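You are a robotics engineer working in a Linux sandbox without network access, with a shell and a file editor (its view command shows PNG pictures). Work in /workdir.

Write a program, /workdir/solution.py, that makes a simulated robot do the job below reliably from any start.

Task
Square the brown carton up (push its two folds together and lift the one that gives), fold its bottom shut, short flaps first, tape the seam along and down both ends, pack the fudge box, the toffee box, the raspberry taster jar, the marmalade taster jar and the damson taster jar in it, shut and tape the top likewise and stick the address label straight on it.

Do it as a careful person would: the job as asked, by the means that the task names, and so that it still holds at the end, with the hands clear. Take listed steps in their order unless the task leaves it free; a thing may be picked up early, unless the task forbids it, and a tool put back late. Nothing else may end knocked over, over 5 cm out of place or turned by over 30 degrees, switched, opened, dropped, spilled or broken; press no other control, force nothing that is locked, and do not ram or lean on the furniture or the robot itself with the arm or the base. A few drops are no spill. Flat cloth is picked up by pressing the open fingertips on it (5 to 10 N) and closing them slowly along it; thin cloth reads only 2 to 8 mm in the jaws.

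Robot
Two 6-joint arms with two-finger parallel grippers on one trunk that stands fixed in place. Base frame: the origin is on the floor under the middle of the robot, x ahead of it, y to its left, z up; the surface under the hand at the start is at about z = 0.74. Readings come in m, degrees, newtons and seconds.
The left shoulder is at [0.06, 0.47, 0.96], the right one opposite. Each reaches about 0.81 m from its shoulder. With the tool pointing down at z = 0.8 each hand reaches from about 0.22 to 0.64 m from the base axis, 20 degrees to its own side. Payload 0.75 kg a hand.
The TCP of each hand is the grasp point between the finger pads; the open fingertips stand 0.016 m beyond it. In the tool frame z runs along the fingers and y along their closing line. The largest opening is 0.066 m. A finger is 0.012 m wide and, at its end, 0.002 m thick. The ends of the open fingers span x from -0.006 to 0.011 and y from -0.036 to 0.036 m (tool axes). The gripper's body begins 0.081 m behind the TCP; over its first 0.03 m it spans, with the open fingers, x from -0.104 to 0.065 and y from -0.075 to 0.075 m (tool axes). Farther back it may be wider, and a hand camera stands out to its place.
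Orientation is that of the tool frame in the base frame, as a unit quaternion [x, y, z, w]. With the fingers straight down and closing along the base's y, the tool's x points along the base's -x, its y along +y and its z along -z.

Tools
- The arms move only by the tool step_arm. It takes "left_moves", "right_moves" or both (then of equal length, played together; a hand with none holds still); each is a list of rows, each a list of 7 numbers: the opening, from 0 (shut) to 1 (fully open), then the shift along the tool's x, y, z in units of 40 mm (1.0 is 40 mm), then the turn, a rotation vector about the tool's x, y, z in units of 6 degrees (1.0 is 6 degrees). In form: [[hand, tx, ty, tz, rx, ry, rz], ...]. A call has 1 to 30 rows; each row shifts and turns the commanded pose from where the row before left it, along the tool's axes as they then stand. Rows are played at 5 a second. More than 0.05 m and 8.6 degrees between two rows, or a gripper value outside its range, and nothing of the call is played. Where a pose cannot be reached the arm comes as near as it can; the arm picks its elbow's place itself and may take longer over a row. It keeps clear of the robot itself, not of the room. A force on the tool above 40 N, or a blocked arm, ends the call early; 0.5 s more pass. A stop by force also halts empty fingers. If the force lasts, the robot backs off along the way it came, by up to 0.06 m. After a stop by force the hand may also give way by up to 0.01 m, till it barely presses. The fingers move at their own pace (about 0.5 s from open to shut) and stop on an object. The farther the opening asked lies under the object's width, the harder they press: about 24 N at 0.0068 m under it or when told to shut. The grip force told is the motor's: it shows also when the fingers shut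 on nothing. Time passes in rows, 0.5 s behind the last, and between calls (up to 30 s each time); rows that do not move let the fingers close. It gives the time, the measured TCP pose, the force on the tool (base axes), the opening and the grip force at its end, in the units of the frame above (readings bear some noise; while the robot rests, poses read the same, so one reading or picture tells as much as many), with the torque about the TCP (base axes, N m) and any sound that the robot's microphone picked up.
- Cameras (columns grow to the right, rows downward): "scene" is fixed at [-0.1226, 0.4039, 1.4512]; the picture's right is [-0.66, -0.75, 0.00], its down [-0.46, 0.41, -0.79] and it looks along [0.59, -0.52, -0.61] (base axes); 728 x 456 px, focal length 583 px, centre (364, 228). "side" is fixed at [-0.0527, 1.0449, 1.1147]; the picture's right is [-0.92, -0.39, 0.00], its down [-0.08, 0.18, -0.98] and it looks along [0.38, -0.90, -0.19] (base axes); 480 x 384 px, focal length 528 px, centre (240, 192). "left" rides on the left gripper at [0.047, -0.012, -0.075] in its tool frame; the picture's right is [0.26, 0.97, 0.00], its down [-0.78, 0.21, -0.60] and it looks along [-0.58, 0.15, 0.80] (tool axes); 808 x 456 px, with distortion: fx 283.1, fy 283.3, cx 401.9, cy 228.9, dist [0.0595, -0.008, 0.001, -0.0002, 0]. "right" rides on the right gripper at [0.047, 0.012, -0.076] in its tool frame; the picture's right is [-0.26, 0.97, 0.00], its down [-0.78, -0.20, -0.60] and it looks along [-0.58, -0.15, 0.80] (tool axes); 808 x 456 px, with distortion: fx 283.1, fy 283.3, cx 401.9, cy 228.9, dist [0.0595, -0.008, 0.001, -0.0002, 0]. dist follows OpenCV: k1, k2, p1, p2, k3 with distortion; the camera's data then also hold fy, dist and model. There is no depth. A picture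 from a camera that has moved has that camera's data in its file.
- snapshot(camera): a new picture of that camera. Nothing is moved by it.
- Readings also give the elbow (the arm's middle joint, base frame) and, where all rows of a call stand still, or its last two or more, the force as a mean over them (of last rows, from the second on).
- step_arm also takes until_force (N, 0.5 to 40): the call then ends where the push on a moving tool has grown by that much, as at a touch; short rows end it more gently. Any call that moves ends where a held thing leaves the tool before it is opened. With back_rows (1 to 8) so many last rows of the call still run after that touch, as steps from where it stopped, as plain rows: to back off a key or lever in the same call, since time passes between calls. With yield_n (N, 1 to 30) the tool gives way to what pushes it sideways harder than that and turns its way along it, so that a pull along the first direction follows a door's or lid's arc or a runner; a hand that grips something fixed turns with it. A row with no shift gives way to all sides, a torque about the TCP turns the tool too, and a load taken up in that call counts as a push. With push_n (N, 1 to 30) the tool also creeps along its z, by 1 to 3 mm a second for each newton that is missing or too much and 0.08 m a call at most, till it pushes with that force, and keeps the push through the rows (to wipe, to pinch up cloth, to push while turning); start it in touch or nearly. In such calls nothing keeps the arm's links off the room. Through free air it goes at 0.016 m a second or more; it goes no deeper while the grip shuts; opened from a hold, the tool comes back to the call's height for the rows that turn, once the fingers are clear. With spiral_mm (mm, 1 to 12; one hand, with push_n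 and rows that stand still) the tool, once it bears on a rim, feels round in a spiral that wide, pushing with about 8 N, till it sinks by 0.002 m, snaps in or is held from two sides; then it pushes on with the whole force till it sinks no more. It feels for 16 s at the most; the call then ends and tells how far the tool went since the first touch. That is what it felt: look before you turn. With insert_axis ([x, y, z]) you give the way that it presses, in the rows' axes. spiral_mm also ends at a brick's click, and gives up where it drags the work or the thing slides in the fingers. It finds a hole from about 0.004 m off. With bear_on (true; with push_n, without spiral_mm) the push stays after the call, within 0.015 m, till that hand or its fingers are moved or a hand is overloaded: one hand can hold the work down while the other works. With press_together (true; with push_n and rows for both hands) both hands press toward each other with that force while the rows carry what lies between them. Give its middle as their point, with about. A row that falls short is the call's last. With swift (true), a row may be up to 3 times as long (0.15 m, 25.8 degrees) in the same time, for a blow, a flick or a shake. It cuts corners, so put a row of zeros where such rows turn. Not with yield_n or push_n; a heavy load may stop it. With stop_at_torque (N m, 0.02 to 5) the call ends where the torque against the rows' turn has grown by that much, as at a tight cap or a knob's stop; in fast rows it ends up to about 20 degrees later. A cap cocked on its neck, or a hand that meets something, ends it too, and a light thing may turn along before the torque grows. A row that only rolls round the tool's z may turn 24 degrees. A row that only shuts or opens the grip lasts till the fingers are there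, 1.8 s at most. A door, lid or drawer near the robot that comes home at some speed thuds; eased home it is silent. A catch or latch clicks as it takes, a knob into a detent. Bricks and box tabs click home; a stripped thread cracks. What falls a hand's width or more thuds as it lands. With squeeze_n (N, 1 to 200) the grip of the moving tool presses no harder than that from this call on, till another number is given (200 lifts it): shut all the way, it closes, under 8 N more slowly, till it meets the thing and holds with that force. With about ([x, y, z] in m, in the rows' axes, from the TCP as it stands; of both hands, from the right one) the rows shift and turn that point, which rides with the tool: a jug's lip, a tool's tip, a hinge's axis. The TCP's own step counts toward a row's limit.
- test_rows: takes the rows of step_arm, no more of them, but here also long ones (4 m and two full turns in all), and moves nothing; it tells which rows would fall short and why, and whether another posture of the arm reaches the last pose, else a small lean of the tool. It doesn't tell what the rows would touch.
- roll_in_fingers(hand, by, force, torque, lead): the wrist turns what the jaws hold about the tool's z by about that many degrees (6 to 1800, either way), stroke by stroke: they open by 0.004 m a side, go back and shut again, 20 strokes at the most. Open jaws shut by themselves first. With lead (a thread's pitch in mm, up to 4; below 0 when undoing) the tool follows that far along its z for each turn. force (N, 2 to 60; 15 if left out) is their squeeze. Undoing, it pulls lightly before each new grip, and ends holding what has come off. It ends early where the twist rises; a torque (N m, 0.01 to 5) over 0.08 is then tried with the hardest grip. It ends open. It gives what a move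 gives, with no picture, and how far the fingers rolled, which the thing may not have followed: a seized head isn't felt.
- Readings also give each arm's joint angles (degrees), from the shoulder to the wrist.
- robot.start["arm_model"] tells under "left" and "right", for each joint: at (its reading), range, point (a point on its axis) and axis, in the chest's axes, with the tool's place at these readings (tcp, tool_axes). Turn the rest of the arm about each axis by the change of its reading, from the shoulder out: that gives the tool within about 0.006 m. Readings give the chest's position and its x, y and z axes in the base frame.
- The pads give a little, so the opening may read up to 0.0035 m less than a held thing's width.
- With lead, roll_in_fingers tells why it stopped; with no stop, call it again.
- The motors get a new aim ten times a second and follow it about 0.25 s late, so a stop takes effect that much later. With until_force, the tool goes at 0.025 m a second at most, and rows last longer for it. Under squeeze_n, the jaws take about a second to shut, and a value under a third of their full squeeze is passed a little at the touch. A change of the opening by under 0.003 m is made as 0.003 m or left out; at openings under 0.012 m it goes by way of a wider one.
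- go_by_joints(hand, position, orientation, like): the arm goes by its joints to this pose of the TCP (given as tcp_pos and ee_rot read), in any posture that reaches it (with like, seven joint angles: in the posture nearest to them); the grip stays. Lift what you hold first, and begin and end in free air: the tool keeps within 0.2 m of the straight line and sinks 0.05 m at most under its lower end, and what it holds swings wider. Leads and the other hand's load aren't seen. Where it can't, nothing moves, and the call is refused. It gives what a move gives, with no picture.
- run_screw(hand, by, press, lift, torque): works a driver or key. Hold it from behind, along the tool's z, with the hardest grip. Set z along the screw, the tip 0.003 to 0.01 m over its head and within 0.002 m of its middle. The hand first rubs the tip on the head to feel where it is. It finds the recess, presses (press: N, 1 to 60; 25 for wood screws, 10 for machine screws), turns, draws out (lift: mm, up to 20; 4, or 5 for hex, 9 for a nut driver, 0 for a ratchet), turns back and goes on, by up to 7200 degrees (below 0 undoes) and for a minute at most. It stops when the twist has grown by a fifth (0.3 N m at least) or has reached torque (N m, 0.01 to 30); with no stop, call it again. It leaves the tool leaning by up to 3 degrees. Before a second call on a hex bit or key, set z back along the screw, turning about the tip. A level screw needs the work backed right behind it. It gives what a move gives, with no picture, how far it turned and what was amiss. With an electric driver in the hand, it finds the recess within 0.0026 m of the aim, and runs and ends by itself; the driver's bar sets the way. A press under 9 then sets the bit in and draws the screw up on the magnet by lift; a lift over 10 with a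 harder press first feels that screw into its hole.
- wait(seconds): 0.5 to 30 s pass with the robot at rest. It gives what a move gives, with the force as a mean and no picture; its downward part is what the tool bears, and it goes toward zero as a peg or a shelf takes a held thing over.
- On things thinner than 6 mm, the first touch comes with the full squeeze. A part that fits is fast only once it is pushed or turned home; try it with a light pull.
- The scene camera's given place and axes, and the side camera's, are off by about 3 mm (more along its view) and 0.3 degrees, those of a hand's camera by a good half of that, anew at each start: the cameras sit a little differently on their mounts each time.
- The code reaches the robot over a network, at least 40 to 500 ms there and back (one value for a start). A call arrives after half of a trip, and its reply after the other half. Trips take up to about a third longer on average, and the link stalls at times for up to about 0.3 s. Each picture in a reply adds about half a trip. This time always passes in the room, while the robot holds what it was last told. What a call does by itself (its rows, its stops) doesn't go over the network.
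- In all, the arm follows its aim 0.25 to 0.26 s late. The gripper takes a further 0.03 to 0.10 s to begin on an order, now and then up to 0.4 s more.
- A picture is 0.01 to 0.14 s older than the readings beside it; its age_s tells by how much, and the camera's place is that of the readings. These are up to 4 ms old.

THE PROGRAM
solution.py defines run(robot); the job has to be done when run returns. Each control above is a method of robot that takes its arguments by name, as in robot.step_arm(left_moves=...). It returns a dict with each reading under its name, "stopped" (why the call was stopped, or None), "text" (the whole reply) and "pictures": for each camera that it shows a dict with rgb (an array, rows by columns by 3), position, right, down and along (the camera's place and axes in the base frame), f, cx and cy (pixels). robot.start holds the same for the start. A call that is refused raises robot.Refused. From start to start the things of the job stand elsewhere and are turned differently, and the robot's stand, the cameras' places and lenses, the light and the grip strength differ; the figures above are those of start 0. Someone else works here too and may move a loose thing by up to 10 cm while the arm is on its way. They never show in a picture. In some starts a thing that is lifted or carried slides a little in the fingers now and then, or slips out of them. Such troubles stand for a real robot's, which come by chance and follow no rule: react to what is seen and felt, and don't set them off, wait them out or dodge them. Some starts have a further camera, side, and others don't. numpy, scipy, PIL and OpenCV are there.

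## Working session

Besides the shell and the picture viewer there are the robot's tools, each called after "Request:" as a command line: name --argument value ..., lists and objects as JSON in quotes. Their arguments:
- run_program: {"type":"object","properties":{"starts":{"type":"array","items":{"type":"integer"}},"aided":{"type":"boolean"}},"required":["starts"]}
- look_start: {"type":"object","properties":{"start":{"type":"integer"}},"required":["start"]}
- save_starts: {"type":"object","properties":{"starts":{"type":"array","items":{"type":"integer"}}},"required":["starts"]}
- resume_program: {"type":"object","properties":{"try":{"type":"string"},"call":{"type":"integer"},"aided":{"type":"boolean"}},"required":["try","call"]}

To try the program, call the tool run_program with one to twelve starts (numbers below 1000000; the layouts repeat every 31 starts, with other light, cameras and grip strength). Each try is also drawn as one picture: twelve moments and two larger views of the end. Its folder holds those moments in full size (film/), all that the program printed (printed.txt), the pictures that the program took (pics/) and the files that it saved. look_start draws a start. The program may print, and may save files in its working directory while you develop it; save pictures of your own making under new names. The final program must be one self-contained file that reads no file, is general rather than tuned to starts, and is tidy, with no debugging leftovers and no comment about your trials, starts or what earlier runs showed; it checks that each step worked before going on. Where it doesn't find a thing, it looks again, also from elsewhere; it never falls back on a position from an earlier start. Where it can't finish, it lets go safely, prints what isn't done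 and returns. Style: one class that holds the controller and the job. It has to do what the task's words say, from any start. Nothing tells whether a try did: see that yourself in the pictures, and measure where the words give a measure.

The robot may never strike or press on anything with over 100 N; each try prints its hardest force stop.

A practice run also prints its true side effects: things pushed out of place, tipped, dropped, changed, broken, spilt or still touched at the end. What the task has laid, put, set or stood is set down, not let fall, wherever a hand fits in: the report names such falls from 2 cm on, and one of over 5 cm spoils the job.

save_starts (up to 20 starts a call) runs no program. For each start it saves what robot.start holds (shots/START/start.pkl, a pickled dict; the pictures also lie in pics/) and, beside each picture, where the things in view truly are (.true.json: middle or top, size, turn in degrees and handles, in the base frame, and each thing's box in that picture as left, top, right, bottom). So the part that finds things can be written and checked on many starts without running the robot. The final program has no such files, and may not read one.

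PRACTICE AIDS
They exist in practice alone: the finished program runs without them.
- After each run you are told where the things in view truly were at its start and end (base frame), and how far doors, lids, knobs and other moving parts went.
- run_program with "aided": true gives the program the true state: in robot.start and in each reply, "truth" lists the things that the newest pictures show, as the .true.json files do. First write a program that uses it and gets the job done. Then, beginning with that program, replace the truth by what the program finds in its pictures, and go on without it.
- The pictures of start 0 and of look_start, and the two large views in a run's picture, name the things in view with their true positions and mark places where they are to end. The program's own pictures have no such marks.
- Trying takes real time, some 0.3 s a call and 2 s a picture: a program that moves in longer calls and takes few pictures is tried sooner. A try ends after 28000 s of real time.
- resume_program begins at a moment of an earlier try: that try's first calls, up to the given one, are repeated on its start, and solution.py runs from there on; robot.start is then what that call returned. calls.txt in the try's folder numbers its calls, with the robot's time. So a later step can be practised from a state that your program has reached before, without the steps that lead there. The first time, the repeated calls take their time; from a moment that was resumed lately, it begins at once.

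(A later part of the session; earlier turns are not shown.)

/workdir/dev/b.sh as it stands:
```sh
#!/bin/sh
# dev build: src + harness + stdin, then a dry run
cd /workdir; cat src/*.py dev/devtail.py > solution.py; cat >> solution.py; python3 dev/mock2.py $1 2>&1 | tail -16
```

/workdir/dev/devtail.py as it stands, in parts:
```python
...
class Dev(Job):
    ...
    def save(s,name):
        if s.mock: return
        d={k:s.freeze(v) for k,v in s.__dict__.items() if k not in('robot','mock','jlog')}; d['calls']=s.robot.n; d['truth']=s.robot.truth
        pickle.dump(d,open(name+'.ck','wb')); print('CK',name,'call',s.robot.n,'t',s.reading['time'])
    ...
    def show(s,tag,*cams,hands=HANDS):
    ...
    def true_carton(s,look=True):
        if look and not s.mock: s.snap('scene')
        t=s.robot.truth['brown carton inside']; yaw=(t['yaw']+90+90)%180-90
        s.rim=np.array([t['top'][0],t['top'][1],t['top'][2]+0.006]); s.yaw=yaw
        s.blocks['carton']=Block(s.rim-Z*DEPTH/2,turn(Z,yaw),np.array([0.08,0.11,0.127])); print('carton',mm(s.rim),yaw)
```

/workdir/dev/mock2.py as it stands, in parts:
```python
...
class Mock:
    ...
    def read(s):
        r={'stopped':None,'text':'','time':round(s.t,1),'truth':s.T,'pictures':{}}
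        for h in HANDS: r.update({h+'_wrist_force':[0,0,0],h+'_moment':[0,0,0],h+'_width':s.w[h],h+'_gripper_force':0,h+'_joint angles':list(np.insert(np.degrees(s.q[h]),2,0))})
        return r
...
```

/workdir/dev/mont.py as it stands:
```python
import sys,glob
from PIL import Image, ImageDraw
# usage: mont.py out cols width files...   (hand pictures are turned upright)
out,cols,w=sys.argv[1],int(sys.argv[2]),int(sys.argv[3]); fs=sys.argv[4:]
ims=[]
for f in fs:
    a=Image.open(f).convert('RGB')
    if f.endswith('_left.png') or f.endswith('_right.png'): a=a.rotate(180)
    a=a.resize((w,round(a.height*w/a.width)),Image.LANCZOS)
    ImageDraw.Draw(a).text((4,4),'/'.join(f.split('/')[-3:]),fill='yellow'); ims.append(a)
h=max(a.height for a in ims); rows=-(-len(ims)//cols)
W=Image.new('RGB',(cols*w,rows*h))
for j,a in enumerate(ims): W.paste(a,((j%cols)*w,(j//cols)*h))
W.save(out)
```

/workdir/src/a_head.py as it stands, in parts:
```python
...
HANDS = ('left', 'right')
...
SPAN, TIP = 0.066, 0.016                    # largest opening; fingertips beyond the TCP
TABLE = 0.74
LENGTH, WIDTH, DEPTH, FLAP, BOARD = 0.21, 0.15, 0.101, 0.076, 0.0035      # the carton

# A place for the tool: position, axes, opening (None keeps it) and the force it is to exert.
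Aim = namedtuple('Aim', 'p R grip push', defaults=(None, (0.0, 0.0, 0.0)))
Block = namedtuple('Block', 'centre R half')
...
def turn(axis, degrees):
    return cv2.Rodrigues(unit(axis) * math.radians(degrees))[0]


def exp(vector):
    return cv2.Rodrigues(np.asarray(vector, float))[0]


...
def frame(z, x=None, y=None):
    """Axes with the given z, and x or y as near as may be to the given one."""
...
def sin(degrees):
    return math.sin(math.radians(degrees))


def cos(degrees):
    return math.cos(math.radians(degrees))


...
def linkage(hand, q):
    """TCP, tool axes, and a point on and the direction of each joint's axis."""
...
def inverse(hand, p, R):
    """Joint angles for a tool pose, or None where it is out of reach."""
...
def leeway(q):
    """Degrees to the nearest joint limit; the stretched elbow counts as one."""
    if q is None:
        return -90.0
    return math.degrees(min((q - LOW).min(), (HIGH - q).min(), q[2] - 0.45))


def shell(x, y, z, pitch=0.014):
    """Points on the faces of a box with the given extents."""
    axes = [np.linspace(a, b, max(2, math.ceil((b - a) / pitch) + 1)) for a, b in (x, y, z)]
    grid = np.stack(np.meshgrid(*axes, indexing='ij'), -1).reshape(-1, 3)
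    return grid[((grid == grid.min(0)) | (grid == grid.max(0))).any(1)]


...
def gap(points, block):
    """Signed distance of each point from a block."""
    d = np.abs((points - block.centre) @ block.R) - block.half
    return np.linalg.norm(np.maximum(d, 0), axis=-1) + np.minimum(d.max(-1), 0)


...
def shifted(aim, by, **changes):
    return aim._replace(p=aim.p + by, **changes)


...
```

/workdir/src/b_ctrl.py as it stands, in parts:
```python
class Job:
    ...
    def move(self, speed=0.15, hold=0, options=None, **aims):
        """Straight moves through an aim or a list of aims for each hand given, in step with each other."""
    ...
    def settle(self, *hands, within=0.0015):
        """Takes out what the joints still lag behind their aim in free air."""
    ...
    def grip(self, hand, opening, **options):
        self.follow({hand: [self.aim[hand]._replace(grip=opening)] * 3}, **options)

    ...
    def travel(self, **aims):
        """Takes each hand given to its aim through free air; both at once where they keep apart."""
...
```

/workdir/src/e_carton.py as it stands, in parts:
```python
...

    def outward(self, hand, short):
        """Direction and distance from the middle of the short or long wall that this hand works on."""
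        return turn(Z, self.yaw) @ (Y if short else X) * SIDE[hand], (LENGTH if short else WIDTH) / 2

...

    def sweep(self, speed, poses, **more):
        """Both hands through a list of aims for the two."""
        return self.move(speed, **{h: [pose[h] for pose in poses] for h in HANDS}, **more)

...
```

```bash
cd /workdir
cat > dev/geo.py <<'EOF'
"""offline margins: exec src, carton model"""
import glob,numpy as np
from scipy.spatial import cKDTree
exec(''.join(open(f).read() for f in sorted(glob.glob('/workdir/src/*.py'))))
np.set_printoptions(suppress=True,precision=3,linewidth=200)
def fine(opening,pitch=0.009):
    half=opening*SPAN/2
    parts=[shell((-0.038,0.022),(-0.075,0.075),(-0.100,-0.077),pitch),shell((0.022,0.066),(-0.030,0.030),(-0.097,-0.073),pitch),
           shell((-0.104,-0.060),(-0.022,0.022),(-0.135,-0.088),pitch),shell((-0.06,-0.03),(-0.02,0.02),(-0.135,-0.1),pitch),shell((-0.033,0.033),(-0.033,0.033),(-0.225,-0.100),0.014)]
    for z in np.linspace(TIP,-0.076,14):
        low,high,thick=(np.interp(-z,[-TIP,0.02,0.045],v) for v in ([-0.004,-0.018,-0.028],[0.010,0.021,0.028],[0.002,0.020,0.027]))
        toe=(TIP-z)*0.087
        parts.append([[x,s*(half+y),z] for x,y in ((low,toe),(high,toe),((low+high)/2,toe),(low,thick),(high,thick),((low+high)/2,thick)) for s in (1,-1)])
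    return np.vstack(parts)
FINE={k:fine(k/4) for k in range(5)}
def carton_blocks(rim,yaw,ang,solid=True):
    """ang: left short, right short, far long, near long (deg inward)"""
    Q=turn(Z,yaw); B={}
    if solid: B['body']=Block(np.r_[rim[:2],(rim[2]+TABLE)/2],Q,np.array([0.0785,0.1085,(rim[2]-TABLE)/2]))
    for n,o,h,w,a,dz in zip(('ls','rs','far','near'),(Y,-Y,X,-X),(0.105,0.105,0.075,0.075),(0.072,0.072,0.102,0.102),ang,(-0.004,-0.004,0,0)):
        o=Q@o; al=Z*cos(a)-o*sin(a); nr=o*cos(a)+Z*sin(a)
        B[n]=Block(rim+o*h+Z*dz+al*FLAP/2+nr*BOARD/2,frame(al,x=nr),np.array([BOARD/2,w+0.0,FLAP/2]))
        if not solid: B[n+'w']=Block(np.r_[(rim+o*(h+BOARD/2))[:2],(rim[2]+TABLE)/2+dz/2],frame(Z,x=o),np.array([BOARD/2,w+0.003,(rim[2]+dz-TABLE)/2]))
    return B
ROOM={'table':Block(np.array([0.5,0,TABLE-0.5]),np.eye(3),np.array([1,1.5,0.5])),'stand':Block(np.array([-0.22,0,0.33]),np.eye(3),np.array([0.4,0.6,0.5]))}
def cloud(h,a,load=None):
    S=FINE[round((a.grip or 0)*4)]
    if load is not None: S=np.vstack([S,load])
    P=a.p+S@a.R.T; q=inverse(h,a.p,a.R); r=np.zeros(len(P)); d=TIP-S[:,2]
    if load is not None: d[-len(load):]=1
    if q is not None:
        J=linkage(h,q)[2]; t=np.linspace(0,1,12)[:,None]; A=np.vstack([J[2]+(J[3]-J[2])*t,J[2]+(J[1]-J[2])*t]); P=np.vstack([P,A]); r=np.r_[r,np.full(24,0.033)]; d=np.r_[d,np.ones(24)]
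    return P,r,d,q
def margins(aims,blocks,skip=0.03,loads={}):
    """leeway deg, clearance mm (parts further than skip from the tips) with name, hand-hand mm"""
    C={h:cloud(h,a,loads.get(h)) for h,a in aims.items()}; out={}
    for h,(P,r,d,q) in C.items():
        m=d>skip; g={n:(gap(P[m],b)-r[m]).min() for n,b in {**blocks,**ROOM}.items()}; n=min(g,key=g.get)
        out[h]=(leeway(q),g[n]*1000,n)
    hh=99
    if len(C)==2:
        (P,r,_,_),(P2,r2,_,_)=C.values(); dd,ii=cKDTree(P2).query(P,distance_upper_bound=0.1); ok=np.isfinite(dd)
        if ok.any(): hh=min(99,(dd[ok]-r[ok]-r2[ii[ok]]).min()*1000)
    return out,hh
def report(tag,aims,blocks,**k):
    o,hh=margins(aims,blocks,**k); print(tag,' '.join(f"{h[0]}: lee {v[0]:.0f} clr {v[1]:.0f} {v[2]}" for h,v in o.items()),f'hh {hh:.0f}')
def job(rim,yaw):
    j=Job.__new__(Job); j.rim=np.array(rim,float); j.yaw=yaw; return j
def search(f,x0,sig,n=400,seed=0):
    g=np.random.default_rng(seed); x=np.array(x0,float); b=f(x); s=1.0
    for i in range(n):
        y=x+g.normal(0,1,len(x))*np.array(sig)*s*(g.random(len(x))<0.6); v=f(y)
        if v>b: x,b=y,v; s=min(1.5,s*1.3)
        else: s=max(0.12,s*0.97)
    return b,x
EOF
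python3 - <<'EOF'
s=open('/workdir/src/e_carton.py').read()
a=s.index('    def outward'); b=s.index('    def sweep')
new='''    def tool(self, tilt_across, tilt_along, heading):
        """Tool axes in the carton's frame: pointing down, turned by the heading, then leant toward +x and +y."""
        lean = np.radians([-tilt_along, tilt_across, 0])
        return turn(Z, self.yaw) @ exp(lean) @ turn(Z, heading) @ frame(-Z, x=-X)

    def on_flap(self, flap, angle, radius, aside=0.0):
        """A point on the outer face of a flap that is folded in by the angle, and the face's normal."""
        out, half, sunk = FLAPS[flap]
        along, normal = Z * cos(angle) - out * sin(angle), out * cos(angle) + Z * sin(angle)
        point = out * half - Z * sunk + along * radius + normal * BOARD + np.abs(np.cross(Z, out)) * aside
        return self.rim + turn(Z, self.yaw) @ point, turn(Z, self.yaw) @ normal

    def push_aim(self, flap, angle, radius, aside, R, grip, force=0.0):
        """The foremost corner of the fingertips on a flap, with their middle at that radius."""
        point, normal = self.on_flap(flap, angle, radius, aside)
        corners = np.array([[x, y * (grip * SPAN / 2 + 0.002), 0] for x in (-0.007, 0.007) for y in (-1, 1)]) @ R.T
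        return Aim(point - R @ [0.003, 0, TIP] - normal * (corners @ normal).min(), R, grip, -force * normal)

    def pull_aim(self, flap, angle, radius, aside, R, force=0.0):
        """Open fingers astride a flap, the tip of the outer one on it."""
        point, normal = self.on_flap(flap, angle, radius, aside)
        outer = np.sign(R[:, 1] @ turn(Z, self.yaw) @ FLAPS[flap][0])
        return Aim(point - R @ [0.003, outer * SPAN / 2, TIP], R, 1.0, -force * normal)

'''
s=s[:a]+new+s[b:]
a=s.index('    def short_flap') if 'def short_flap' in s else None
open('/workdir/src/e_carton.py','w').write(s)
s=open('/workdir/src/a_head.py').read()
s=s.replace("# A place for the tool","""# Its flaps: the way out, the hinge's distance from the middle and its depth under the rim.
FLAPS = {'left': (Y, LENGTH / 2, 0.004), 'right': (-Y, LENGTH / 2, 0.004),
         'far': (X, WIDTH / 2, 0.0), 'near': (-X, WIDTH / 2, 0.0)}

# A place for the tool""")
open('/workdir/src/a_head.py','w').write(s)
EOF
cat > /tmp/t.py <<'EOF'
exec(open('/workdir/dev/geo.py').read())
for rim in ([0.35,-0.02,0.917],[0.35,-0.02,0.845]):
    j=job(rim,45); print(rim)
    RA=j.tool(8,0,0)
    for hd in (90,-90):
      for a,r in ((-15,50),(45,50),(80,45),(105,32)):
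        A=j.pull_aim('left',min(a,100),55,0.015*1000,RA) if 0 else j.pull_aim('left',min(a,100),0.055 if a<100 else 0.071,0.015,RA)
        B=j.push_aim('right',a,r/1000,0,j.tool(0,-50,hd),1.0)
        report((hd,a),dict(left=A,right=B),carton_blocks(j.rim,45,(min(a,100),a,0,0),False))
def stroke(j,x):
    A=j.pull_aim('left',100,0.071,0.015,j.tool(8,0,0)); out=[]
    for a in (-15,20,58,92):
        B=j.push_aim('near',a,0.062,-0.015,j.tool(*x[:3]),0.0)
        out.append((a,dict(left=A,right=B) if a<60 else dict(right=B),carton_blocks(j.rim,j.yaw,(100,100,0,a),False)))
    return out
def f(x):
    v=[]
    for rim in ([0.35,-0.02,0.917],[0.35,-0.02,0.845]):
        for a,aims,bl in stroke(job(rim,45),x):
            o,hh=margins(aims,bl); v+=[o['right'][0],o['right'][1]*2.5,hh*0.8]
    return min(v)
for x0 in ((-40,-20,0),(-40,-20,90),(-40,-20,-90),(-40,20,-90),(-35,-30,45),(-35,-30,-45)):
    print(x0,search(f,x0,(8,8,15),120))
EOF
python3 /tmp/t.py
```

```text
[0.35, -0.02, 0.917]
(90, -15) l: lee 41 clr 11 ls r: lee 21 clr 17 rs hh 99
(90, 45) l: lee 28 clr 25 ls r: lee 25 clr 20 far hh 52
(90, 80) l: lee 25 clr 19 far r: lee 24 clr 15 far hh 32
(90, 105) l: lee 19 clr 6 far r: lee 23 clr 9 rs hh 22
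(-90, -15) l: lee 41 clr 11 ls r: lee 21 clr 17 rs hh 99
(-90, 45) l: lee 28 clr 25 ls r: lee 24 clr 19 near hh 59
(-90, 80) l: lee 25 clr 19 far r: lee 24 clr 15 near hh 32
(-90, 105) l: lee 19 clr 6 far r: lee 22 clr 9 rsw hh 22
[0.35, -0.02, 0.845]
(90, -15) l: lee 40 clr 11 ls r: lee 17 clr 17 rs hh 99
(90, 45) l: lee 28 clr 25 ls r: lee 20 clr 20 far hh 52
(90, 80) l: lee 23 clr 19 far r: lee 19 clr 15 far hh 32
(90, 105) l: lee 17 clr 6 far r: lee 17 clr 9 rs hh 22
(-90, -15) l: lee 40 clr 11 ls r: lee 17 clr 17 rs hh 99
(-90, 45) l: lee 28 clr 25 ls r: lee 20 clr 19 near hh 59
(-90, 80) l: lee 23 clr 19 far r: lee 18 clr 15 near hh 32
(-90, 105) l: lee 17 clr 6 far r: lee 16 clr 9 rsw hh 22
(-40, -20, 0) (np.float64(7.557542306885196), array([-41.828, -35.122, -36.732]))
(-40, -20, 90) (np.float64(3.5060677899934394), array([-35.468, -27.336,  88.848]))
(-40, -20, -90) (np.float64(8.838182116881985), array([-46.472, -26.486, -50.843]))
(-40, 20, -90) (np.float64(4.143433926436807), array([-44.406,   3.449, -65.826]))
(-35, -30, 45) (np.float64(11.53641904363171), array([-56.532, -29.921,  26.759]))
(-35, -30, -45) (np.float64(7.227861712454365), array([-36.903, -40.668, -28.679]))
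```

```bash
cd /workdir; cat > /tmp/close.py <<'EOF'
def close_flaps(j):
    T=j.tool; RA=T(8,0,0); RB=T(0,-50,90)
    def A(a,r,f=0): return j.pull_aim('left',a,r,0.012,RA,f)
    def B(a,r,f=0): return j.push_aim('right',a,r,0,RB,1.0,f)
    j.travel(left=shifted(A(-18,0.055),Z*0.05),right=B(-22,0.05))
    j.move(0.08,left=A(-15,0.055),right=B(-15,0.05)); j.settle(*HANDS); j.show('pre','scene')
    j.move(0.05,left=[A(0,0.055),A(20,0.055,1),A(40,0.055,2)],right=[B(0,0.05),B(20,0.05,2),B(45,0.05,3)]); j.show(40,'scene')
    j.move(0.05,left=[A(60,0.057,2.5),A(80,0.06,3)],right=[B(65,0.047,4),B(88,0.042,5)]); j.show(80,'scene')
    j.move(0.05,left=[A(92,0.066,3),A(101,0.072,3)],right=[B(102,0.036,6),B(106,0.033,7)]); j.show(100,'scene')
    j.move(0.06,left=shifted(j.aim['left'],0,push=-Z*6),right=[B(80,0.036),shifted(B(60,0.036),turn(Z,j.yaw)@[0,-0.05,0.03])]); j.show('over','scene','left')
    j.save('held')
    RC=T(-52,-28,27); RD=T(-30,-30,27)
    def C(a,f=0,R=RC): return j.push_aim('near',a,0.06,-0.02,R,0.0,f)
    j.travel(right=C(-22)); j.show('pre','scene')
    j.move(0.05,right=[C(0),C(20,1.5)]); j.show(20,'scene')
    j.move(0.05,right=[C(40,3),C(58,3.5)]); j.show(58,'scene')
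    j.move(0.1,left=[shifted(j.aim['left'],Z*0.02,push=(0,0,0)),shifted(j.aim['left'],turn(Z,j.yaw)@[0.03,0.03,0.11],push=(0,0,0))]); j.show('out','scene')
    j.move(0.05,right=[C(75,5),C(90,9,RD)]); j.show(90,'scene'); j.save('near')
    RE=T(0,22,-90)
    def D(a,r,f=0): return j.pull_aim('far',a,r,0.068,RE,f)
    j.travel(left=shifted(D(-18,0.05),Z*0.05)); j.move(0.08,left=D(-15,0.05)); j.show('pre','scene')
    j.move(0.05,left=[D(0,0.05),D(20,0.05,2),D(45,0.05,4)]); j.show(45,'scene')
    j.move(0.05,left=[D(70,0.047,5),D(90,0.042,12)]); j.show(90,'scene')
    j.move(0.08,left=shifted(j.aim['left'],0,push=-Z*16),right=shifted(j.aim['right'],turn(Z,j.yaw)@[-0.04,-0.04,0.07],push=(0,0,0))); j.show('shut','scene','side','left','right'); j.save('shut')
EOF
(cat /tmp/close.py; cat <<'EOF'
def run(robot):
    j=Dev(robot,ck='024_start0/yawed'); j.true_carton(False); close_flaps(j)
EOF
) | dev/b.sh 0
```

```text
mock ok 46 s
MOCK: limit right call 10 [  56.  -19.  144.  105.    8. -140.]
```

```bash
cd /workdir; cat > /tmp/t.py <<'EOF'
exec(open('/workdir/dev/geo.py').read())
def stroke(j,x):
    A=j.pull_aim('left',101,0.072,0.012,j.tool(8,0,0)); out=[]
    for a in (-20,20,58,92):
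        B=j.push_aim('near',a,0.060,-0.02,j.tool(*x[:3]),0.0)
        out.append((a,dict(left=A,right=B) if a<60 else dict(right=B),carton_blocks(j.rim,j.yaw,(100,100,0,a),False)))
    return out
CASES=(([0.341,-0.032,0.917],41),([0.37,-0.01,0.917],48),([0.35,-0.02,0.845],45))
def f(x):
    v=[]
    for rim,yaw in CASES:
        for a,aims,bl in stroke(job(rim,yaw),x):
            o,hh=margins(aims,bl); v+=[o['right'][0],o['right'][1]*2.5,hh*0.8]
    return min(v)
for x0 in ((-42,-35,-37),(-46,-26,-51),(-35,-45,0),(-35,-45,45),(-35,-45,-90)):
    b,x=search(f,x0,(8,8,15),150); print(x0,round(b,1),x.round())
    for a,aims,bl in stroke(job(*CASES[0]),x): report((a,np.degrees(inverse('right',*aims['right'][:2])).round().tolist()),aims,bl)
EOF
python3 /tmp/t.py
```

```text
(-42, -35, -37) 8.2 [-43. -32. -36.]
(-20, [46.0, -10.0, 134.0, 76.0, 26.0, -23.0]) l: lee 13 clr 9 far r: lee 16 clr 11 near hh 66
(20, [45.0, -3.0, 125.0, 72.0, 27.0, -19.0]) l: lee 13 clr 9 far r: lee 17 clr 20 near hh 22
(58, [44.0, 6.0, 119.0, 78.0, 27.0, -25.0]) l: lee 13 clr 8 near r: lee 17 clr 18 near hh 10
(92, [44.0, 11.0, 119.0, 88.0, 26.0, -37.0]) r: lee 16 clr 3 near hh 99
(-46, -26, -51) 8.4 [-46. -34. -55.]
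(-20, [45.0, -9.0, 136.0, 87.0, 27.0, -15.0]) l: lee 13 clr 9 far r: lee 17 clr 11 near hh 66
(20, [44.0, -3.0, 127.0, 83.0, 28.0, -10.0]) l: lee 13 clr 9 far r: lee 18 clr 21 near hh 24
(58, [44.0, 6.0, 121.0, 88.0, 28.0, -16.0]) l: lee 13 clr 8 near r: lee 18 clr 16 near hh 11
(92, [44.0, 12.0, 121.0, 99.0, 28.0, -29.0]) r: lee 18 clr 3 near hh 99
(-35, -45, 0) 8.9 [-34. -44. -44.]
(-20, [38.0, -3.0, 128.0, 74.0, 45.0, -10.0]) l: lee 13 clr 9 far r: lee 35 clr 4 near hh 62
(20, [38.0, 3.0, 119.0, 71.0, 46.0, -6.0]) l: lee 13 clr 9 far r: lee 36 clr 14 near hh 21
(58, [38.0, 11.0, 113.0, 73.0, 45.0, -9.0]) l: lee 13 clr 8 near r: lee 35 clr 12 near hh 11
(92, [38.0, 17.0, 112.0, 78.0, 44.0, -15.0]) r: lee 34 clr 4 near hh 99
(-35, -45, 45) 9.2 [-37. -46.  34.]
(-20, [38.0, -4.0, 130.0, 80.0, 45.0, -96.0]) l: lee 13 clr 9 far r: lee 35 clr 7 near hh 64
(20, [38.0, 3.0, 121.0, 78.0, 45.0, -91.0]) l: lee 13 clr 9 far r: lee 35 clr 13 near hh 20
(58, [38.0, 11.0, 115.0, 80.0, 45.0, -94.0]) l: lee 13 clr 8 near r: lee 35 clr 11 near hh 12
(92, [38.0, 16.0, 114.0, 84.0, 44.0, -100.0]) r: lee 34 clr 4 nearw hh 99
(-35, -45, -90) 9.9 [ -36.  -44. -143.]
(-20, [38.0, -4.0, 130.0, 78.0, 44.0, 84.0]) l: lee 13 clr 9 far r: lee 34 clr 7 near hh 64
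(20, [38.0, 3.0, 121.0, 75.0, 45.0, 88.0]) l: lee 13 clr 9 far r: lee 35 clr 13 near hh 20
(58, [38.0, 10.0, 115.0, 77.0, 44.0, 85.0]) l: lee 13 clr 8 near r: lee 34 clr 11 near hh 12
(92, [39.0, 16.0, 114.0, 82.0, 43.0, 79.0]) r: lee 33 clr 4 near hh 99
```

```bash
cd /workdir; sed -i 's/RC=T(-52,-28,27); RD=T(-30,-30,27)/RC=T(-39,-40,-42); RD=T(-22,-32,-42)/; s/0.06,-0.02,R,0.0,f/0.06,-0.012,R,0.0,f/' /tmp/close.py
(cat /tmp/close.py; cat <<'EOF'
def run(robot):
    j=Dev(robot,ck='024_start0/yawed'); j.true_carton(False); close_flaps(j)
EOF
) | dev/b.sh 0
```

```text
mock ok 43 s
```

Request:
resume_program --try "024_start0" --call 77 --aided true

```text
start 0: the program ran to its end; ended at 197 s after 37 calls; force stops 0; side effects: jam carton left bottom is still touched; jam carton front bottom is still touched; picture: runs/028_start0/film.png
truly, at the start (base frame, m): brown carton middle [0.42, -0.065, 0.742], turned -90.0 degrees; fudge box middle [0.609, -0.219, 0.754], turned -16.0 degrees; brown carton inside top [0.375, -0.065, 0.818], turned -90.0 degrees; toffee box middle [0.613, -0.3, 0.757], turned 19.0 degrees; raspberry taster jar middle [0.332, 0.106, 0.761], turned 81.0 degrees; marmalade taster jar middle [0.483, 0.091, 0.761], turned -70.0 degrees; damson taster jar middle [0.345, 0.172, 0.761], turned -23.0 degrees; address label middle [0.63, 0.07, 0.815], turned -90.0 degrees; brown carton back bottom flap middle [0.331, -0.215, 0.751], turned to 0.0 degrees (shut 90.0, open 0.0); brown carton back wall middle [0.42, -0.215, 0.751], turned to 178.0 degrees (shut 90.0, open 0.0); brown carton left bottom flap middle [0.335, -0.035, 0.748], turned to 0.0 degrees (shut 90.0, open 0.0); brown carton back top flap middle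 [0.509, -0.215, 0.751], turned to 0.0 degrees (shut 90.0, open 0.0); brown carton front bottom flap middle [0.331, -0.065, 0.742], turned to 0.0 degrees (shut 90.0, open 0.0); brown carton left wall middle [0.42, -0.035, 0.748], turned to 2.0 degrees (shut 90.0, open 0.0); brown carton front top flap middle [0.509, -0.065, 0.742], turned to 0.0 degrees (shut 90.0, open 0.0); brown carton left top flap middle [0.505, -0.035, 0.748], turned to 0.0 degrees (shut 90.0, open 0.0)
truly, at the end (base frame, m): brown carton middle [0.33, -0.049, 0.874], turned -22.0 degrees; fudge box middle [0.609, -0.219, 0.754], turned -16.0 degrees; brown carton inside top [0.356, 0.023, 0.919], turned -22.0 degrees; toffee box middle [0.613, -0.3, 0.757], turned 19.0 degrees; raspberry taster jar middle [0.366, 0.44, 0.761], turned 137.0 degrees; marmalade taster jar middle [0.438, 0.443, 0.761], turned -34.0 degrees; damson taster jar middle [0.298, 0.44, 0.761], turned 16.0 degrees; address label middle [0.63, 0.07, 0.815], turned -90.0 degrees; brown carton left bottom flap middle [0.291, 0.049, 0.895], turned to 121.9 degrees (shut 90.0, open 0.0); brown carton left wall middle [0.264, 0.061, 0.866], turned to 87.8 degrees (shut 90.0, open 0.0); brown carton front bottom flap middle [0.323, -0.047, 0.963], turned to -1.1 degrees (shut 90.0, open 0.0); brown carton back bottom flap middle [0.387, 0.094, 0.963], turned to 0.0 degrees (shut 90.0, open 0.0); brown carton back wall middle [0.394, 0.091, 0.874], turned to 92.2 degrees (shut 90.0, open 0.0); brown carton left top flap middle [0.27, 0.059, 0.781], turned to -0.0 degrees (shut 90.0, open 0.0); brown carton right bottom flap middle [0.426, -0.004, 0.946], turned to 60.1 degrees (shut 90.0, open 0.0); brown carton front top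 flap middle [0.337, -0.052, 0.786], turned to -0.4 degrees (shut 90.0, open 0.0)
truly, parts that move: brown carton back bottom flap turns from 90 (shut) to 0 (open) degrees: 0 at the start, 0 to 0 on the way, 0 at the end; brown carton back wall turns from 90 (shut) to 0 (open) degrees: 178 at the start, 87.8 to 178 on the way, 92.2 at the end; brown carton left bottom flap turns from 90 (shut) to 0 (open) degrees: 0 at the start, 0 to 121.9 on the way, 121.9 at the end; brown carton back top flap turns from 90 (shut) to 0 (open) degrees: 0 at the start, -1.2 to 2.2 on the way, 2.2 at the end; brown carton front bottom flap turns from 90 (shut) to 0 (open) degrees: 0 at the start, -1.4 to 5.5 on the way, -1.1 at the end; brown carton left wall turns from 90 (shut) to 0 (open) degrees: 2 at the start, 2 to 92.2 on the way, 87.8 at the end; brown carton front top flap turns from 90 (shut) to 0 (open) degrees: 0 at the start, -0.4 to 0.4 on the way, -0.4 at the end; brown carton left top flap turns from 90 (shut) to 0 (open) degrees: 0 at the start, 0 to 0 on the way, -0 at the end
carton [341,-32,917] 41.0
pre l[293,45,964] b[0,1,1] F[1,-1,-6] r[423,-126,962] b[0,0,-1] F[17,7,-1] | w=90.0 w=90.0 c[284,-84,866] y-49 t90
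40 l[325,5,956] b[2,2,1] F[-12,18,-2] r[399,-94,955] b[-11,9,-2] F[18,4,0] | lb=39 w=88.4 rb=32 w=88.4 c[282,-82,866] y-49 t90
80 l[341,-14,925] b[2,2,1] F[-12,17,1] r[385,-82,924] b[-4,4,1] F[2,1,8] | lb=81 w=89.2 rb=89 w=89.2 c[283,-84,866] y-50 t90
100 l[351,-23,901] b[1,2,2] F[-13,17,1] r[387,-92,904] b[-1,8,11] F[2,4,7] | lb=104 w=89.7 rb=117 w=89.7 c[289,-90,866] y-49 t90
over l[352,-24,898] b[0,2,5] F[-12,16,1] r[423,-126,974] b[-1,0,-5] F[-14,-6,-2] | lb=107 w=89.8 rb=89 w=89.8 c[290,-90,866] y-49 t90
CK held call 92 t 166.1
pre l[352,-23,897] b[0,2,5] F[-8,11,3] r[272,-113,964] b[-1,2,5] F[-2,-1,2] | lb=107 w=89.8 rb=89 w=89.8 c[290,-90,866] y-49 t90
20 l[363,-17,897] b[-11,-4,5] F[-6,10,2] r[305,-83,974] b[0,1,3] F[-8,-8,1] | bt=2.2 fb=5.5 lb=110 w=90.1 rb=90 w=90.1 c[301,-86,874] y-49 t93
58 l[372,-11,896] b[-20,-11,6] F[-4,11,2] r[330,-63,946] b[1,3,9] F[-9,-11,4] | fb=0.4 ft=0.3 lb=118 w=92.2 rb=86 w=92.2 c[334,-74,888] y-46 t99
out l[356,20,1008] b[-1,0,4] F[4,-4,-4] r[334,-63,948] b[-3,3,7] F[-5,-6,1] | fb=0.4 ft=0.4 lb=68 w=87.4 rb=60 w=87.4 c[337,-58,867] y-41 t90
90 l[356,21,1010] b[-1,0,2] F[2,-4,-4] r[339,-62,902] b[1,11,20] F[-8,-6,0] | fb=0.4 lb=68 w=87.4 rb=60 w=87.4 c[344,-51,866] y-40 t90
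CK near call 102 t 182.2
pre l[344,56,965] b[-2,-1,0] F[0,-1,5] r[340,-62,902] b[1,11,20] F[-4,-5,0] | fb=0.4 lb=68 w=87.4 rb=60 w=87.4 c[345,-50,866] y-40 t90
45 l[296,16,953] b[9,7,3] F[0,0,5] r[339,-61,901] b[2,11,21] F[-5,-4,1] | lb=68 w=87.2 rb=60 w=87.2 c[340,-55,866] y-26 t90
90 l[293,20,914] b[5,-3,8] F[0,-1,15] r[339,-61,902] b[1,10,20] F[-4,-5,0] | fb=-1.4 ft=0.3 lb=117 w=87.5 rb=60 w=87.5 c[338,-54,867] y-23 t90
shut l[294,24,906] b[4,-7,16] F[-1,2,10] r[337,-109,987] b[-1,2,5] F[8,8,-2] | fb=-1.1 ft=-0.4 lb=122 w=87.8 rb=60 c[330,-49,874] y-22 t90
CK shut call 114 t 195.4
```

```bash
cd /workdir
python3 - <<'EOF'
s=open('/workdir/src/e_carton.py').read()
s=s.replace('''    def sweep(''','''    def pinch_aim(self, flap, angle, radius, aside, R, grip, push=(0, 0, 0)):
        """Fingers on both faces of a flap and turned with it; R is for the upright flap."""
        point, normal = self.on_flap(flap, angle, radius, aside)
        R = turn(np.cross(turn(Z, self.yaw) @ FLAPS[flap][0], Z), angle) @ R
        return Aim(point - normal * BOARD / 2 - R @ [0.003, 0, TIP], R, grip, push)

    def sweep(''')
open('/workdir/src/e_carton.py','w').write(s)
EOF
cat > /tmp/t.py <<'EOF'
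exec(open('/workdir/dev/geo.py').read())
for rim,yaw in (([0.341,-0.032,0.917],41),([0.37,-0.01,0.917],48),([0.35,-0.02,0.845],45)):
    j=job(rim,yaw); A=j.pull_aim('left',101,0.072,0.012,j.tool(8,0,0))
    for a in (0,30,60):
        B=j.pinch_aim('near',a,0.045,-0.075,j.tool(0,-56,-90),0.0); bl=carton_blocks(j.rim,j.yaw,(100,100,0,a),False); del bl['near']
        report((a,np.degrees(inverse('right',*B[:2])).round().tolist()),dict(left=A,right=B),bl)
EOF
python3 /tmp/t.py
```

```text
(0, [27.0, 22.0, 95.0, 54.0, 86.0, 60.0]) l: lee 13 clr 9 far r: lee 37 clr 49 nearw hh 62
(30, [29.0, 38.0, 71.0, 51.0, 105.0, 92.0]) l: lee 13 clr 9 far r: lee 18 clr 35 rs hh 36
(60, [30.0, 57.0, 47.0, 60.0, 123.0, 125.0]) l: lee 13 clr 9 far r: lee -0 clr 14 rsw hh 31
(0, [27.0, 35.0, 73.0, 51.0, 96.0, 63.0]) l: lee 18 clr 9 far r: lee 27 clr 49 nearw hh 62
(30, [30.0, 56.0, 37.0, 54.0, 119.0, 102.0]) l: lee 18 clr 9 far r: lee 4 clr 35 rs hh 36AttributeError: 'NoneType' object has no attribute 'degrees'

The above exception was the direct cause of the following exception:

Traceback (most recent call last):
  File "/tmp/t.py", line 6, in <module>
    report((a,np.degrees(inverse('right',*B[:2])).round().tolist()),dict(left=A,right=B),bl)
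              ~~~~~~~~~~^^^^^^^^^^^^^^^^^^^^^^^^^
TypeError: loop of ufunc does not support argument 0 of type NoneType which has no callable degrees method
```

```bash
cd /workdir; cat > /tmp/t.py <<'EOF'
exec(open('/workdir/dev/geo.py').read())
def gun_aim(j,along,up,lean,tilt=30):
    Q=turn(Z,j.yaw); G=Q@turn(X,lean)@np.column_stack([-Z,-Y,-X]); roller=j.rim+Q@[0,along,up]
    R=G@frame([sin(tilt),0,-cos(tilt)],x=-X); p=roller+G@(np.array([-0.052,-0.0165,-0.008])-[0.141,-0.051,0]); return Aim(p,R,0.3)
def L(a,h='right'): return round(leeway(inverse(h,a.p,a.R)))
for c in ((0.35,-0.02),(0.35,0.04),(0.40,0.0),(0.35,-0.08)):
  for yaw in (0,15,30,45):
    o=f'{c} {yaw}:'
    for z in (0.917,0.845):
        j=job([*c,z],yaw)
        o+=' tape'+str([L(gun_aim(j,*k)) for k in ((-0.121,-0.05,60),(-0.115,0.01,40),(-0.08,0.016,0),(0.08,0.016,0),(0.121,-0.05,-20),(0.121,-0.05,-50),(0.121,-0.05,-75))])
        o+=' pinch'+str([L(j.pinch_aim('near',a,0.045,-0.075,j.tool(0,-l,-90),0.0)) for l in (56,75) for a in (0,60)])
    print(o.replace(', ',','))
EOF
python3 /tmp/t.py
```

```text
(0.35,-0.02) 0: tape[-8,12,54,22,-90,-90,-90] pinch[28,40,33,43] tape[-8,17,53,33,-90,-90,-90] pinch[28,30,32,31]
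(0.35,-0.02) 15: tape[24,3,39,41,-90,-90,-90] pinch[48,28,45,35] tape[25,14,33,43,-90,-90,-90] pinch[44,21,41,24]
(0.35,-0.02) 30: tape[46,23,21,39,26,-90,-90] pinch[48,12,39,23] tape[33,25,12,32,25,-90,-90] pinch[42,10,33,15]
(0.35,-0.02) 45: tape[31,38,-9,24,41,17,-90] pinch[32,-90,24,8] tape[22,36,-9,15,36,13,-90] pinch[32,-90,23,2]
(0.35,0.04) 0: tape[10,22,50,-90,-90,-90,-90] pinch[23,36,39,40] tape[7,25,53,-1,-90,-90,-90] pinch[23,26,40,28]
(0.35,0.04) 15: tape[17,-5,44,13,-90,-90,-90] pinch[43,25,48,31] tape[12,-8,38,30,-90,-90,-90] pinch[39,17,37,21]
(0.35,0.04) 30: tape[40,14,26,34,-90,-90,-90] pinch[45,10,38,20] tape[33,17,18,37,-12,-90,-90] pinch[37,3,29,11]
(0.35,0.04) 45: tape[30,31,3,29,29,-90,-90] pinch[33,-90,26,2] tape[20,30,4,20,27,-90,-90] pinch[27,-90,18,-7]
(0.4,0.0) 0: tape[-7,7,55,-13,-90,-90,-90] pinch[31,32,44,37] tape[-7,16,49,21,-90,-90,-90] pinch[30,23,41,26]
(0.4,0.0) 15: tape[32,3,36,27,-90,-90,-90] pinch[51,21,45,27] tape[26,13,29,36,-90,-90,-90] pinch[43,13,35,18]
(0.4,0.0) 30: tape[39,22,20,38,9,-90,-90] pinch[41,1,35,15] tape[29,23,10,29,18,-90,-90] pinch[34,-5,26,6]
(0.4,0.0) 45: tape[23,36,-3,23,37,8,-90] pinch[27,-90,20,-90] tape[14,36,3,13,33,7,-90] pinch[22,-90,14,-90]
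(0.35,-0.08) 0: tape[3,-4,55,45,-90,-90,-90] pinch[34,38,26,42] tape[4,6,49,46,-7,-90,-90] pinch[29,33,25,33]
(0.35,-0.08) 15: tape[24,15,34,51,25,-90,-90] pinch[45,25,40,32] tape[25,21,27,44,25,-90,-90] pinch[41,25,39,27]
(0.35,-0.08) 30: tape[46,32,17,35,42,2,-90] pinch[44,10,33,19] tape[33,33,6,28,37,5,-90] pinch[45,15,35,18]
(0.35,-0.08) 45: tape[32,45,10,20,38,32,10] pinch[29,-7,20,5] tape[22,43,1,10,34,26,2] pinch[35,-2,24,8]
```

```bash
cd /workdir; python3 - <<'EOF'
s=open('/tmp/close.py').read()
s=s.replace("    j.save('held')\n","    j.save('held'); long_flaps(j)\ndef long_flaps(j):\n    T=j.tool\n"+'''    RP=T(0,-72,-90); E=turn(Z,j.yaw)@Y
    def P(a,g,f=0): return j.pinch_aim('near',a,0.054,-0.07,RP,g,-Z*f)
    j.travel(right=shifted(P(0,0.6),-E*0.06+Z*0.01)); j.move(0.08,right=P(0,0.6)); j.settle('right'); j.grip('right',0); j.show('pinch','scene')
    for a in (12,25,42,58):
        j.move(0.05,right=P(a,0,4)); j.show(a,'scene')
    j.move(0.06,right=[P(30,0,1),P(26,0.3)],hold=1); j.move(right=shifted(P(26,0.3),-E*0.06+Z*0.01)); j.show('left it','scene'); j.save('pre')
''')
s=s.replace("j.travel(right=C(-22))","j.travel(right=C(5))").replace("j.move(0.05,right=[C(0),C(20,1.5)]); j.show(20,'scene')","j.move(0.05,right=[C(25),C(40,2.5)]); j.show(40,'scene')").replace("[C(40,3),C(58,3.5)]","[C(58,5)]").replace("C(75,5),C(90,9,RD)","C(75,7),C(90,18,RD)")
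s=s.replace("def D(a,r,f=0): return j.pull_aim('far',a,r,0.068,RE,f)","def D(a,r,f=0,d=0): x=j.pull_aim('far',a,r,0.06,RE,f); return x._replace(push=x.push-Z*d)")
s=s.replace("[D(0,0.05),D(20,0.05,2),D(45,0.05,4)]); j.show(45,'scene')","[D(0,0.056),D(15,0.054,6,4)]); j.show(15,'scene'); j.move(0.05,left=[D(45,0.05,7,3)]); j.show(45,'scene')").replace("D(-18,0.05)","D(-18,0.056)").replace("D(-15,0.05)","D(-15,0.056)").replace("D(70,0.047,5)","D(70,0.047,8)")
open('/tmp/close.py','w').write(s)
EOF
(cat /tmp/close.py; cat <<'EOF'
def run(robot):
    j=Dev(robot,ck='028_start0/held'); j.true_carton(False); long_flaps(j)
EOF
) | dev/b.sh 0
```

```text
mock ok 47 s
```

Request:
resume_program --try "028_start0" --call 92 --aided true

```text
start 0: the program ran to its end; ended at 219 s after 40 calls; force stops 0; side effects: jam carton back bottom is still touched; jam carton front bottom is still touched; picture: runs/029_start0/film.png
truly, at the start (base frame, m): brown carton middle [0.42, -0.065, 0.742], turned -90.0 degrees; fudge box middle [0.609, -0.219, 0.754], turned -16.0 degrees; brown carton inside top [0.375, -0.065, 0.818], turned -90.0 degrees; toffee box middle [0.613, -0.3, 0.757], turned 19.0 degrees; raspberry taster jar middle [0.332, 0.106, 0.761], turned 81.0 degrees; marmalade taster jar middle [0.483, 0.091, 0.761], turned -70.0 degrees; damson taster jar middle [0.345, 0.172, 0.761], turned -23.0 degrees; address label middle [0.63, 0.07, 0.815], turned -90.0 degrees; brown carton back bottom flap middle [0.331, -0.215, 0.751], turned to 0.0 degrees (shut 90.0, open 0.0); brown carton back wall middle [0.42, -0.215, 0.751], turned to 178.0 degrees (shut 90.0, open 0.0); brown carton left bottom flap middle [0.335, -0.035, 0.748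], turned to 0.0 degrees (shut 90.0, open 0.0); brown carton back top flap middle [0.509, -0.215, 0.751], turned to 0.0 degrees (shut 90.0, open 0.0); brown carton front bottom flap middle [0.331, -0.065, 0.742], turned to 0.0 degrees (shut 90.0, open 0.0); brown carton left wall middle [0.42, -0.035, 0.748], turned to 2.0 degrees (shut 90.0, open 0.0); brown carton front top flap middle [0.509, -0.065, 0.742], turned to 0.0 degrees (shut 90.0, open 0.0); brown carton left top flap middle [0.505, -0.035, 0.748], turned to 0.0 degrees (shut 90.0, open 0.0)
truly, at the end (base frame, m): brown carton middle [0.292, -0.092, 0.866], turned -49.0 degrees; fudge box middle [0.609, -0.219, 0.754], turned -16.0 degrees; brown carton inside top [0.349, -0.042, 0.911], turned -49.0 degrees; toffee box middle [0.613, -0.3, 0.757], turned 19.0 degrees; raspberry taster jar middle [0.366, 0.44, 0.761], turned 137.0 degrees; marmalade taster jar middle [0.438, 0.443, 0.761], turned -34.0 degrees; damson taster jar middle [0.298, 0.44, 0.761], turned 16.0 degrees; address label middle [0.63, 0.07, 0.815], turned -90.0 degrees; brown carton left bottom flap middle [0.304, 0.01, 0.913], turned to 90.0 degrees (shut 90.0, open 0.0); brown carton left wall middle [0.279, 0.039, 0.866], turned to 89.9 degrees (shut 90.0, open 0.0); brown carton front bottom flap middle [0.32, -0.067, 0.917], turned to 90.3 degrees (shut 90.0, open 0.0); brown carton back bottom flap middle [0.378, -0.016, 0.917], turned to 90.3 degrees (shut 90.0, open 0.0); brown carton right bottom flap middle [0.395, -0.093, 0.913], turned to 90.0 degrees (shut 90.0, open 0.0); brown carton back wall middle [0.407, 0.009, 0.866], turned to 90.1 degrees (shut 90.0, open 0.0); brown carton right wall middle [0.42, -0.121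, 0.866], turned to 89.9 degrees (shut 90.0, open 0.0); brown carton left top flap middle [0.279, 0.039, 0.781], turned to 0.0 degrees (shut 90.0, open 0.0)
truly, parts that move: brown carton back bottom flap turns from 90 (shut) to 0 (open) degrees: 0 at the start, 0 to 90.3 on the way, 90.3 at the end; brown carton back wall turns from 90 (shut) to 0 (open) degrees: 178 at the start, 90 to 178 on the way, 90.1 at the end; brown carton left bottom flap turns from 90 (shut) to 0 (open) degrees: 0 at the start, 0 to 108.6 on the way, 90 at the end; brown carton back top flap turns from 90 (shut) to 0 (open) degrees: 0 at the start, -1.2 to 2.8 on the way, 2.8 at the end; brown carton front bottom flap turns from 90 (shut) to 0 (open) degrees: 0 at the start, 0 to 90.4 on the way, 90.3 at the end; brown carton left wall turns from 90 (shut) to 0 (open) degrees: 2 at the start, 2 to 90 on the way, 89.9 at the end; brown carton front top flap turns from 90 (shut) to 0 (open) degrees: 0 at the start, -0.5 to 2.2 on the way, 2.2 at the end; brown carton left top flap turns from 90 (shut) to 0 (open) degrees: 0 at the start, 0 to 0 on the way, 0 at the end
carton [348,-40,917] 41.0
pinch l[353,-23,898] b[-1,1,5] F[-6,8,3] r[336,-143,969] b[0,0,-1] F[7,3,0] w2.6 | bt=0.5 fb=0.6 lb=107 w=89.8 rb=89 w=89.8 c[291,-90,866] y-49 t90
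12 l[353,-23,897] b[-1,1,6] F[-5,7,2] r[344,-139,967] b[0,2,0] F[-8,-4,8] w2.6 | fb=10 lb=108 w=90.0 rb=88 w=90.0 c[293,-91,866] y-49 t90
25 l[354,-22,897] b[-2,1,6] F[-6,8,4] r[354,-132,964] b[0,2,0] F[-10,-4,8] w2.6 | bt=0.6 fb=23 lb=108 w=90.0 rb=88 w=90.0 c[293,-90,866] y-49 t90
42 l[354,-22,897] b[-3,1,6] F[-6,6,4] r[363,-123,956] b[-1,2,0] F[-10,-6,8] w2.6 | bt=0.6 fb=41 lb=108 w=90.0 rb=88 w=90.0 c[293,-90,866] y-49 t90
58 l[355,-23,897] b[-3,1,5] F[-5,7,3] r[371,-116,945] b[-1,1,1] F[-12,-7,9] w2.6 | bt=0.6 fb=58 lb=108 w=90.0 rb=88 w=90.0 c[293,-90,866] y-49 t90
left it l[354,-23,897] b[-2,1,5] F[-4,6,4] r[394,-174,975] b[-1,0,-2] F[-12,-3,1] w19.6 | fb=28 lb=108 w=90.0 rb=88 w=90.0 c[293,-91,866] y-49 t90
CK pre call 108 t 188.6
pre l[353,-23,896] b[-2,1,6] F[-4,4,3] r[300,-100,975] b[-1,-1,3] F[-2,1,3] | fb=28 lb=108 w=90.0 rb=89 w=90.0 c[293,-91,866] y-49 t90
40 l[356,-21,896] b[-4,-1,6] F[-3,5,4] r[331,-77,966] b[-4,0,2] F[-6,-9,2] | bt=2.3 fb=40 lb=109 w=90.0 rb=89 w=90.0 c[295,-89,866] y-49 t90
58 l[357,-21,896] b[-5,-1,6] F[-3,6,4] r[341,-68,951] b[-3,1,4] F[-8,-8,4] | bt=2.8 fb=58 lb=109 w=90.0 rb=89 w=90.0 c[296,-89,866] y-49 t90
out l[356,20,1009] b[-1,0,3] F[2,-3,-4] r[341,-67,951] b[-3,0,4] F[-5,-6,5] | fb=58 ft=-0.5 lb=88 w=89.8 rb=88 w=89.8 c[296,-88,866] y-48 t90
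90 l[356,21,1011] b[-1,0,1] F[11,-15,3] r[347,-64,919] b[1,5,3] F[-9,-6,23] | fb=90 ft=2.0 lb=90 w=89.8 rb=90 w=89.8 c[294,-90,866] y-48 t90
CK near call 118 t 203.3
pre l[357,43,968] b[-1,-1,3] F[0,-2,5] r[347,-64,919] b[1,5,3] F[-7,-4,24] | fb=90 ft=1.7 lb=90 w=89.8 rb=90 w=89.8 c[294,-90,866] y-48 t90
15 l[337,25,969] b[-3,-2,3] F[2,10,5] r[347,-64,918] b[1,6,4] F[-6,-7,28] | bb=15 fb=90 ft=2.1 lb=90 w=89.8 rb=90 w=89.8 c[294,-91,866] y-48 t90
45 l[315,9,948] b[2,1,8] F[7,-2,10] r[346,-64,918] b[2,5,4] F[-6,-6,27] | bb=58 fb=90 ft=2.2 lb=90 w=89.8 rb=90 w=89.8 c[294,-91,866] y-48 t90
90 l[308,4,922] b[2,-1,-1] F[1,-3,22] r[347,-64,919] b[1,5,3] F[-6,-3,25] | bb=90 fb=90 lb=90 w=89.8 rb=90 w=89.8 c[294,-91,866] y-48 t90
shut l[306,3,922] b[4,0,-1] F[1,-3,26] r[342,-118,983] b[2,2,9] F[1,3,-6] | bb=90 fb=90 lb=90 w=89.9 rb=90 w=89.9 c[292,-92,866] y-49 t90
CK shut call 132 t 217.5
```

```bash
cd /workdir; cp /tmp/close.py dev/close.py
ls runs/029_start0/pics | tail -8; cat dev/extra.py | head -40; python3 dev/mont.py pics/a.png 2 728 $(ls runs/029_start0/pics/*.png | tail -4)
```

```text
160_scene.json
160_scene.png
161_side.json
161_side.png
162_left.json
162_left.png
163_right.json
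163_right.png
def gunpose(roller,t,lean=0,b=30,grip=(-0.050,-0.0165,-0.008)):
    """tool pose for the roller's centre at roller, travel direction t, handle leaning forward by lean degrees"""
    t=unit(t); gz=np.cross(Z,t); G=rv(gz*rad(lean))@np.column_stack([-Z,-t,gz]); b=rad(b)
    return np.array(roller)+G@(np.array(grip)-[0.141,-0.051,0]),frame(G@[math.sin(b),0,-math.cos(b)],y=G[:,1]),None
def show(d,tag,*cams):
    s=''
    for h in SIDE:
        (q,Q),(p,R)=d.pose(h),d.cmd(h); s+=f" {h[0]}{np.round(q*1000).astype(int).tolist()} e{np.round((q-p)*1000).astype(int).tolist()} F{np.round(d.last[h+'_wrist_force']).astype(int).tolist()}"
    print(tag,s.replace(', ',',')); return d.truth(*cams)
def carry(d,h,a,b,R,z=0.765,up=0.85):
    P=lambda p,z:np.array([p[0],p[1],z])
    d.jmove(**{h:(P(a,up),R,1)}); d.move(**{h:(P(a,z-0.004),R,1)},step=0.02,hold=1); d.rel(h,g=0.45,hold=3)
    d.play({h:d.via(h,[(P(a,up),R),(P(b,up),R)])}); d.move(**{h:(P(b,z-0.006),R)},step=0.015,hold=1); d.rel(h,g=1,hold=2); d.move(**{h:(P(b,up),R)})
```

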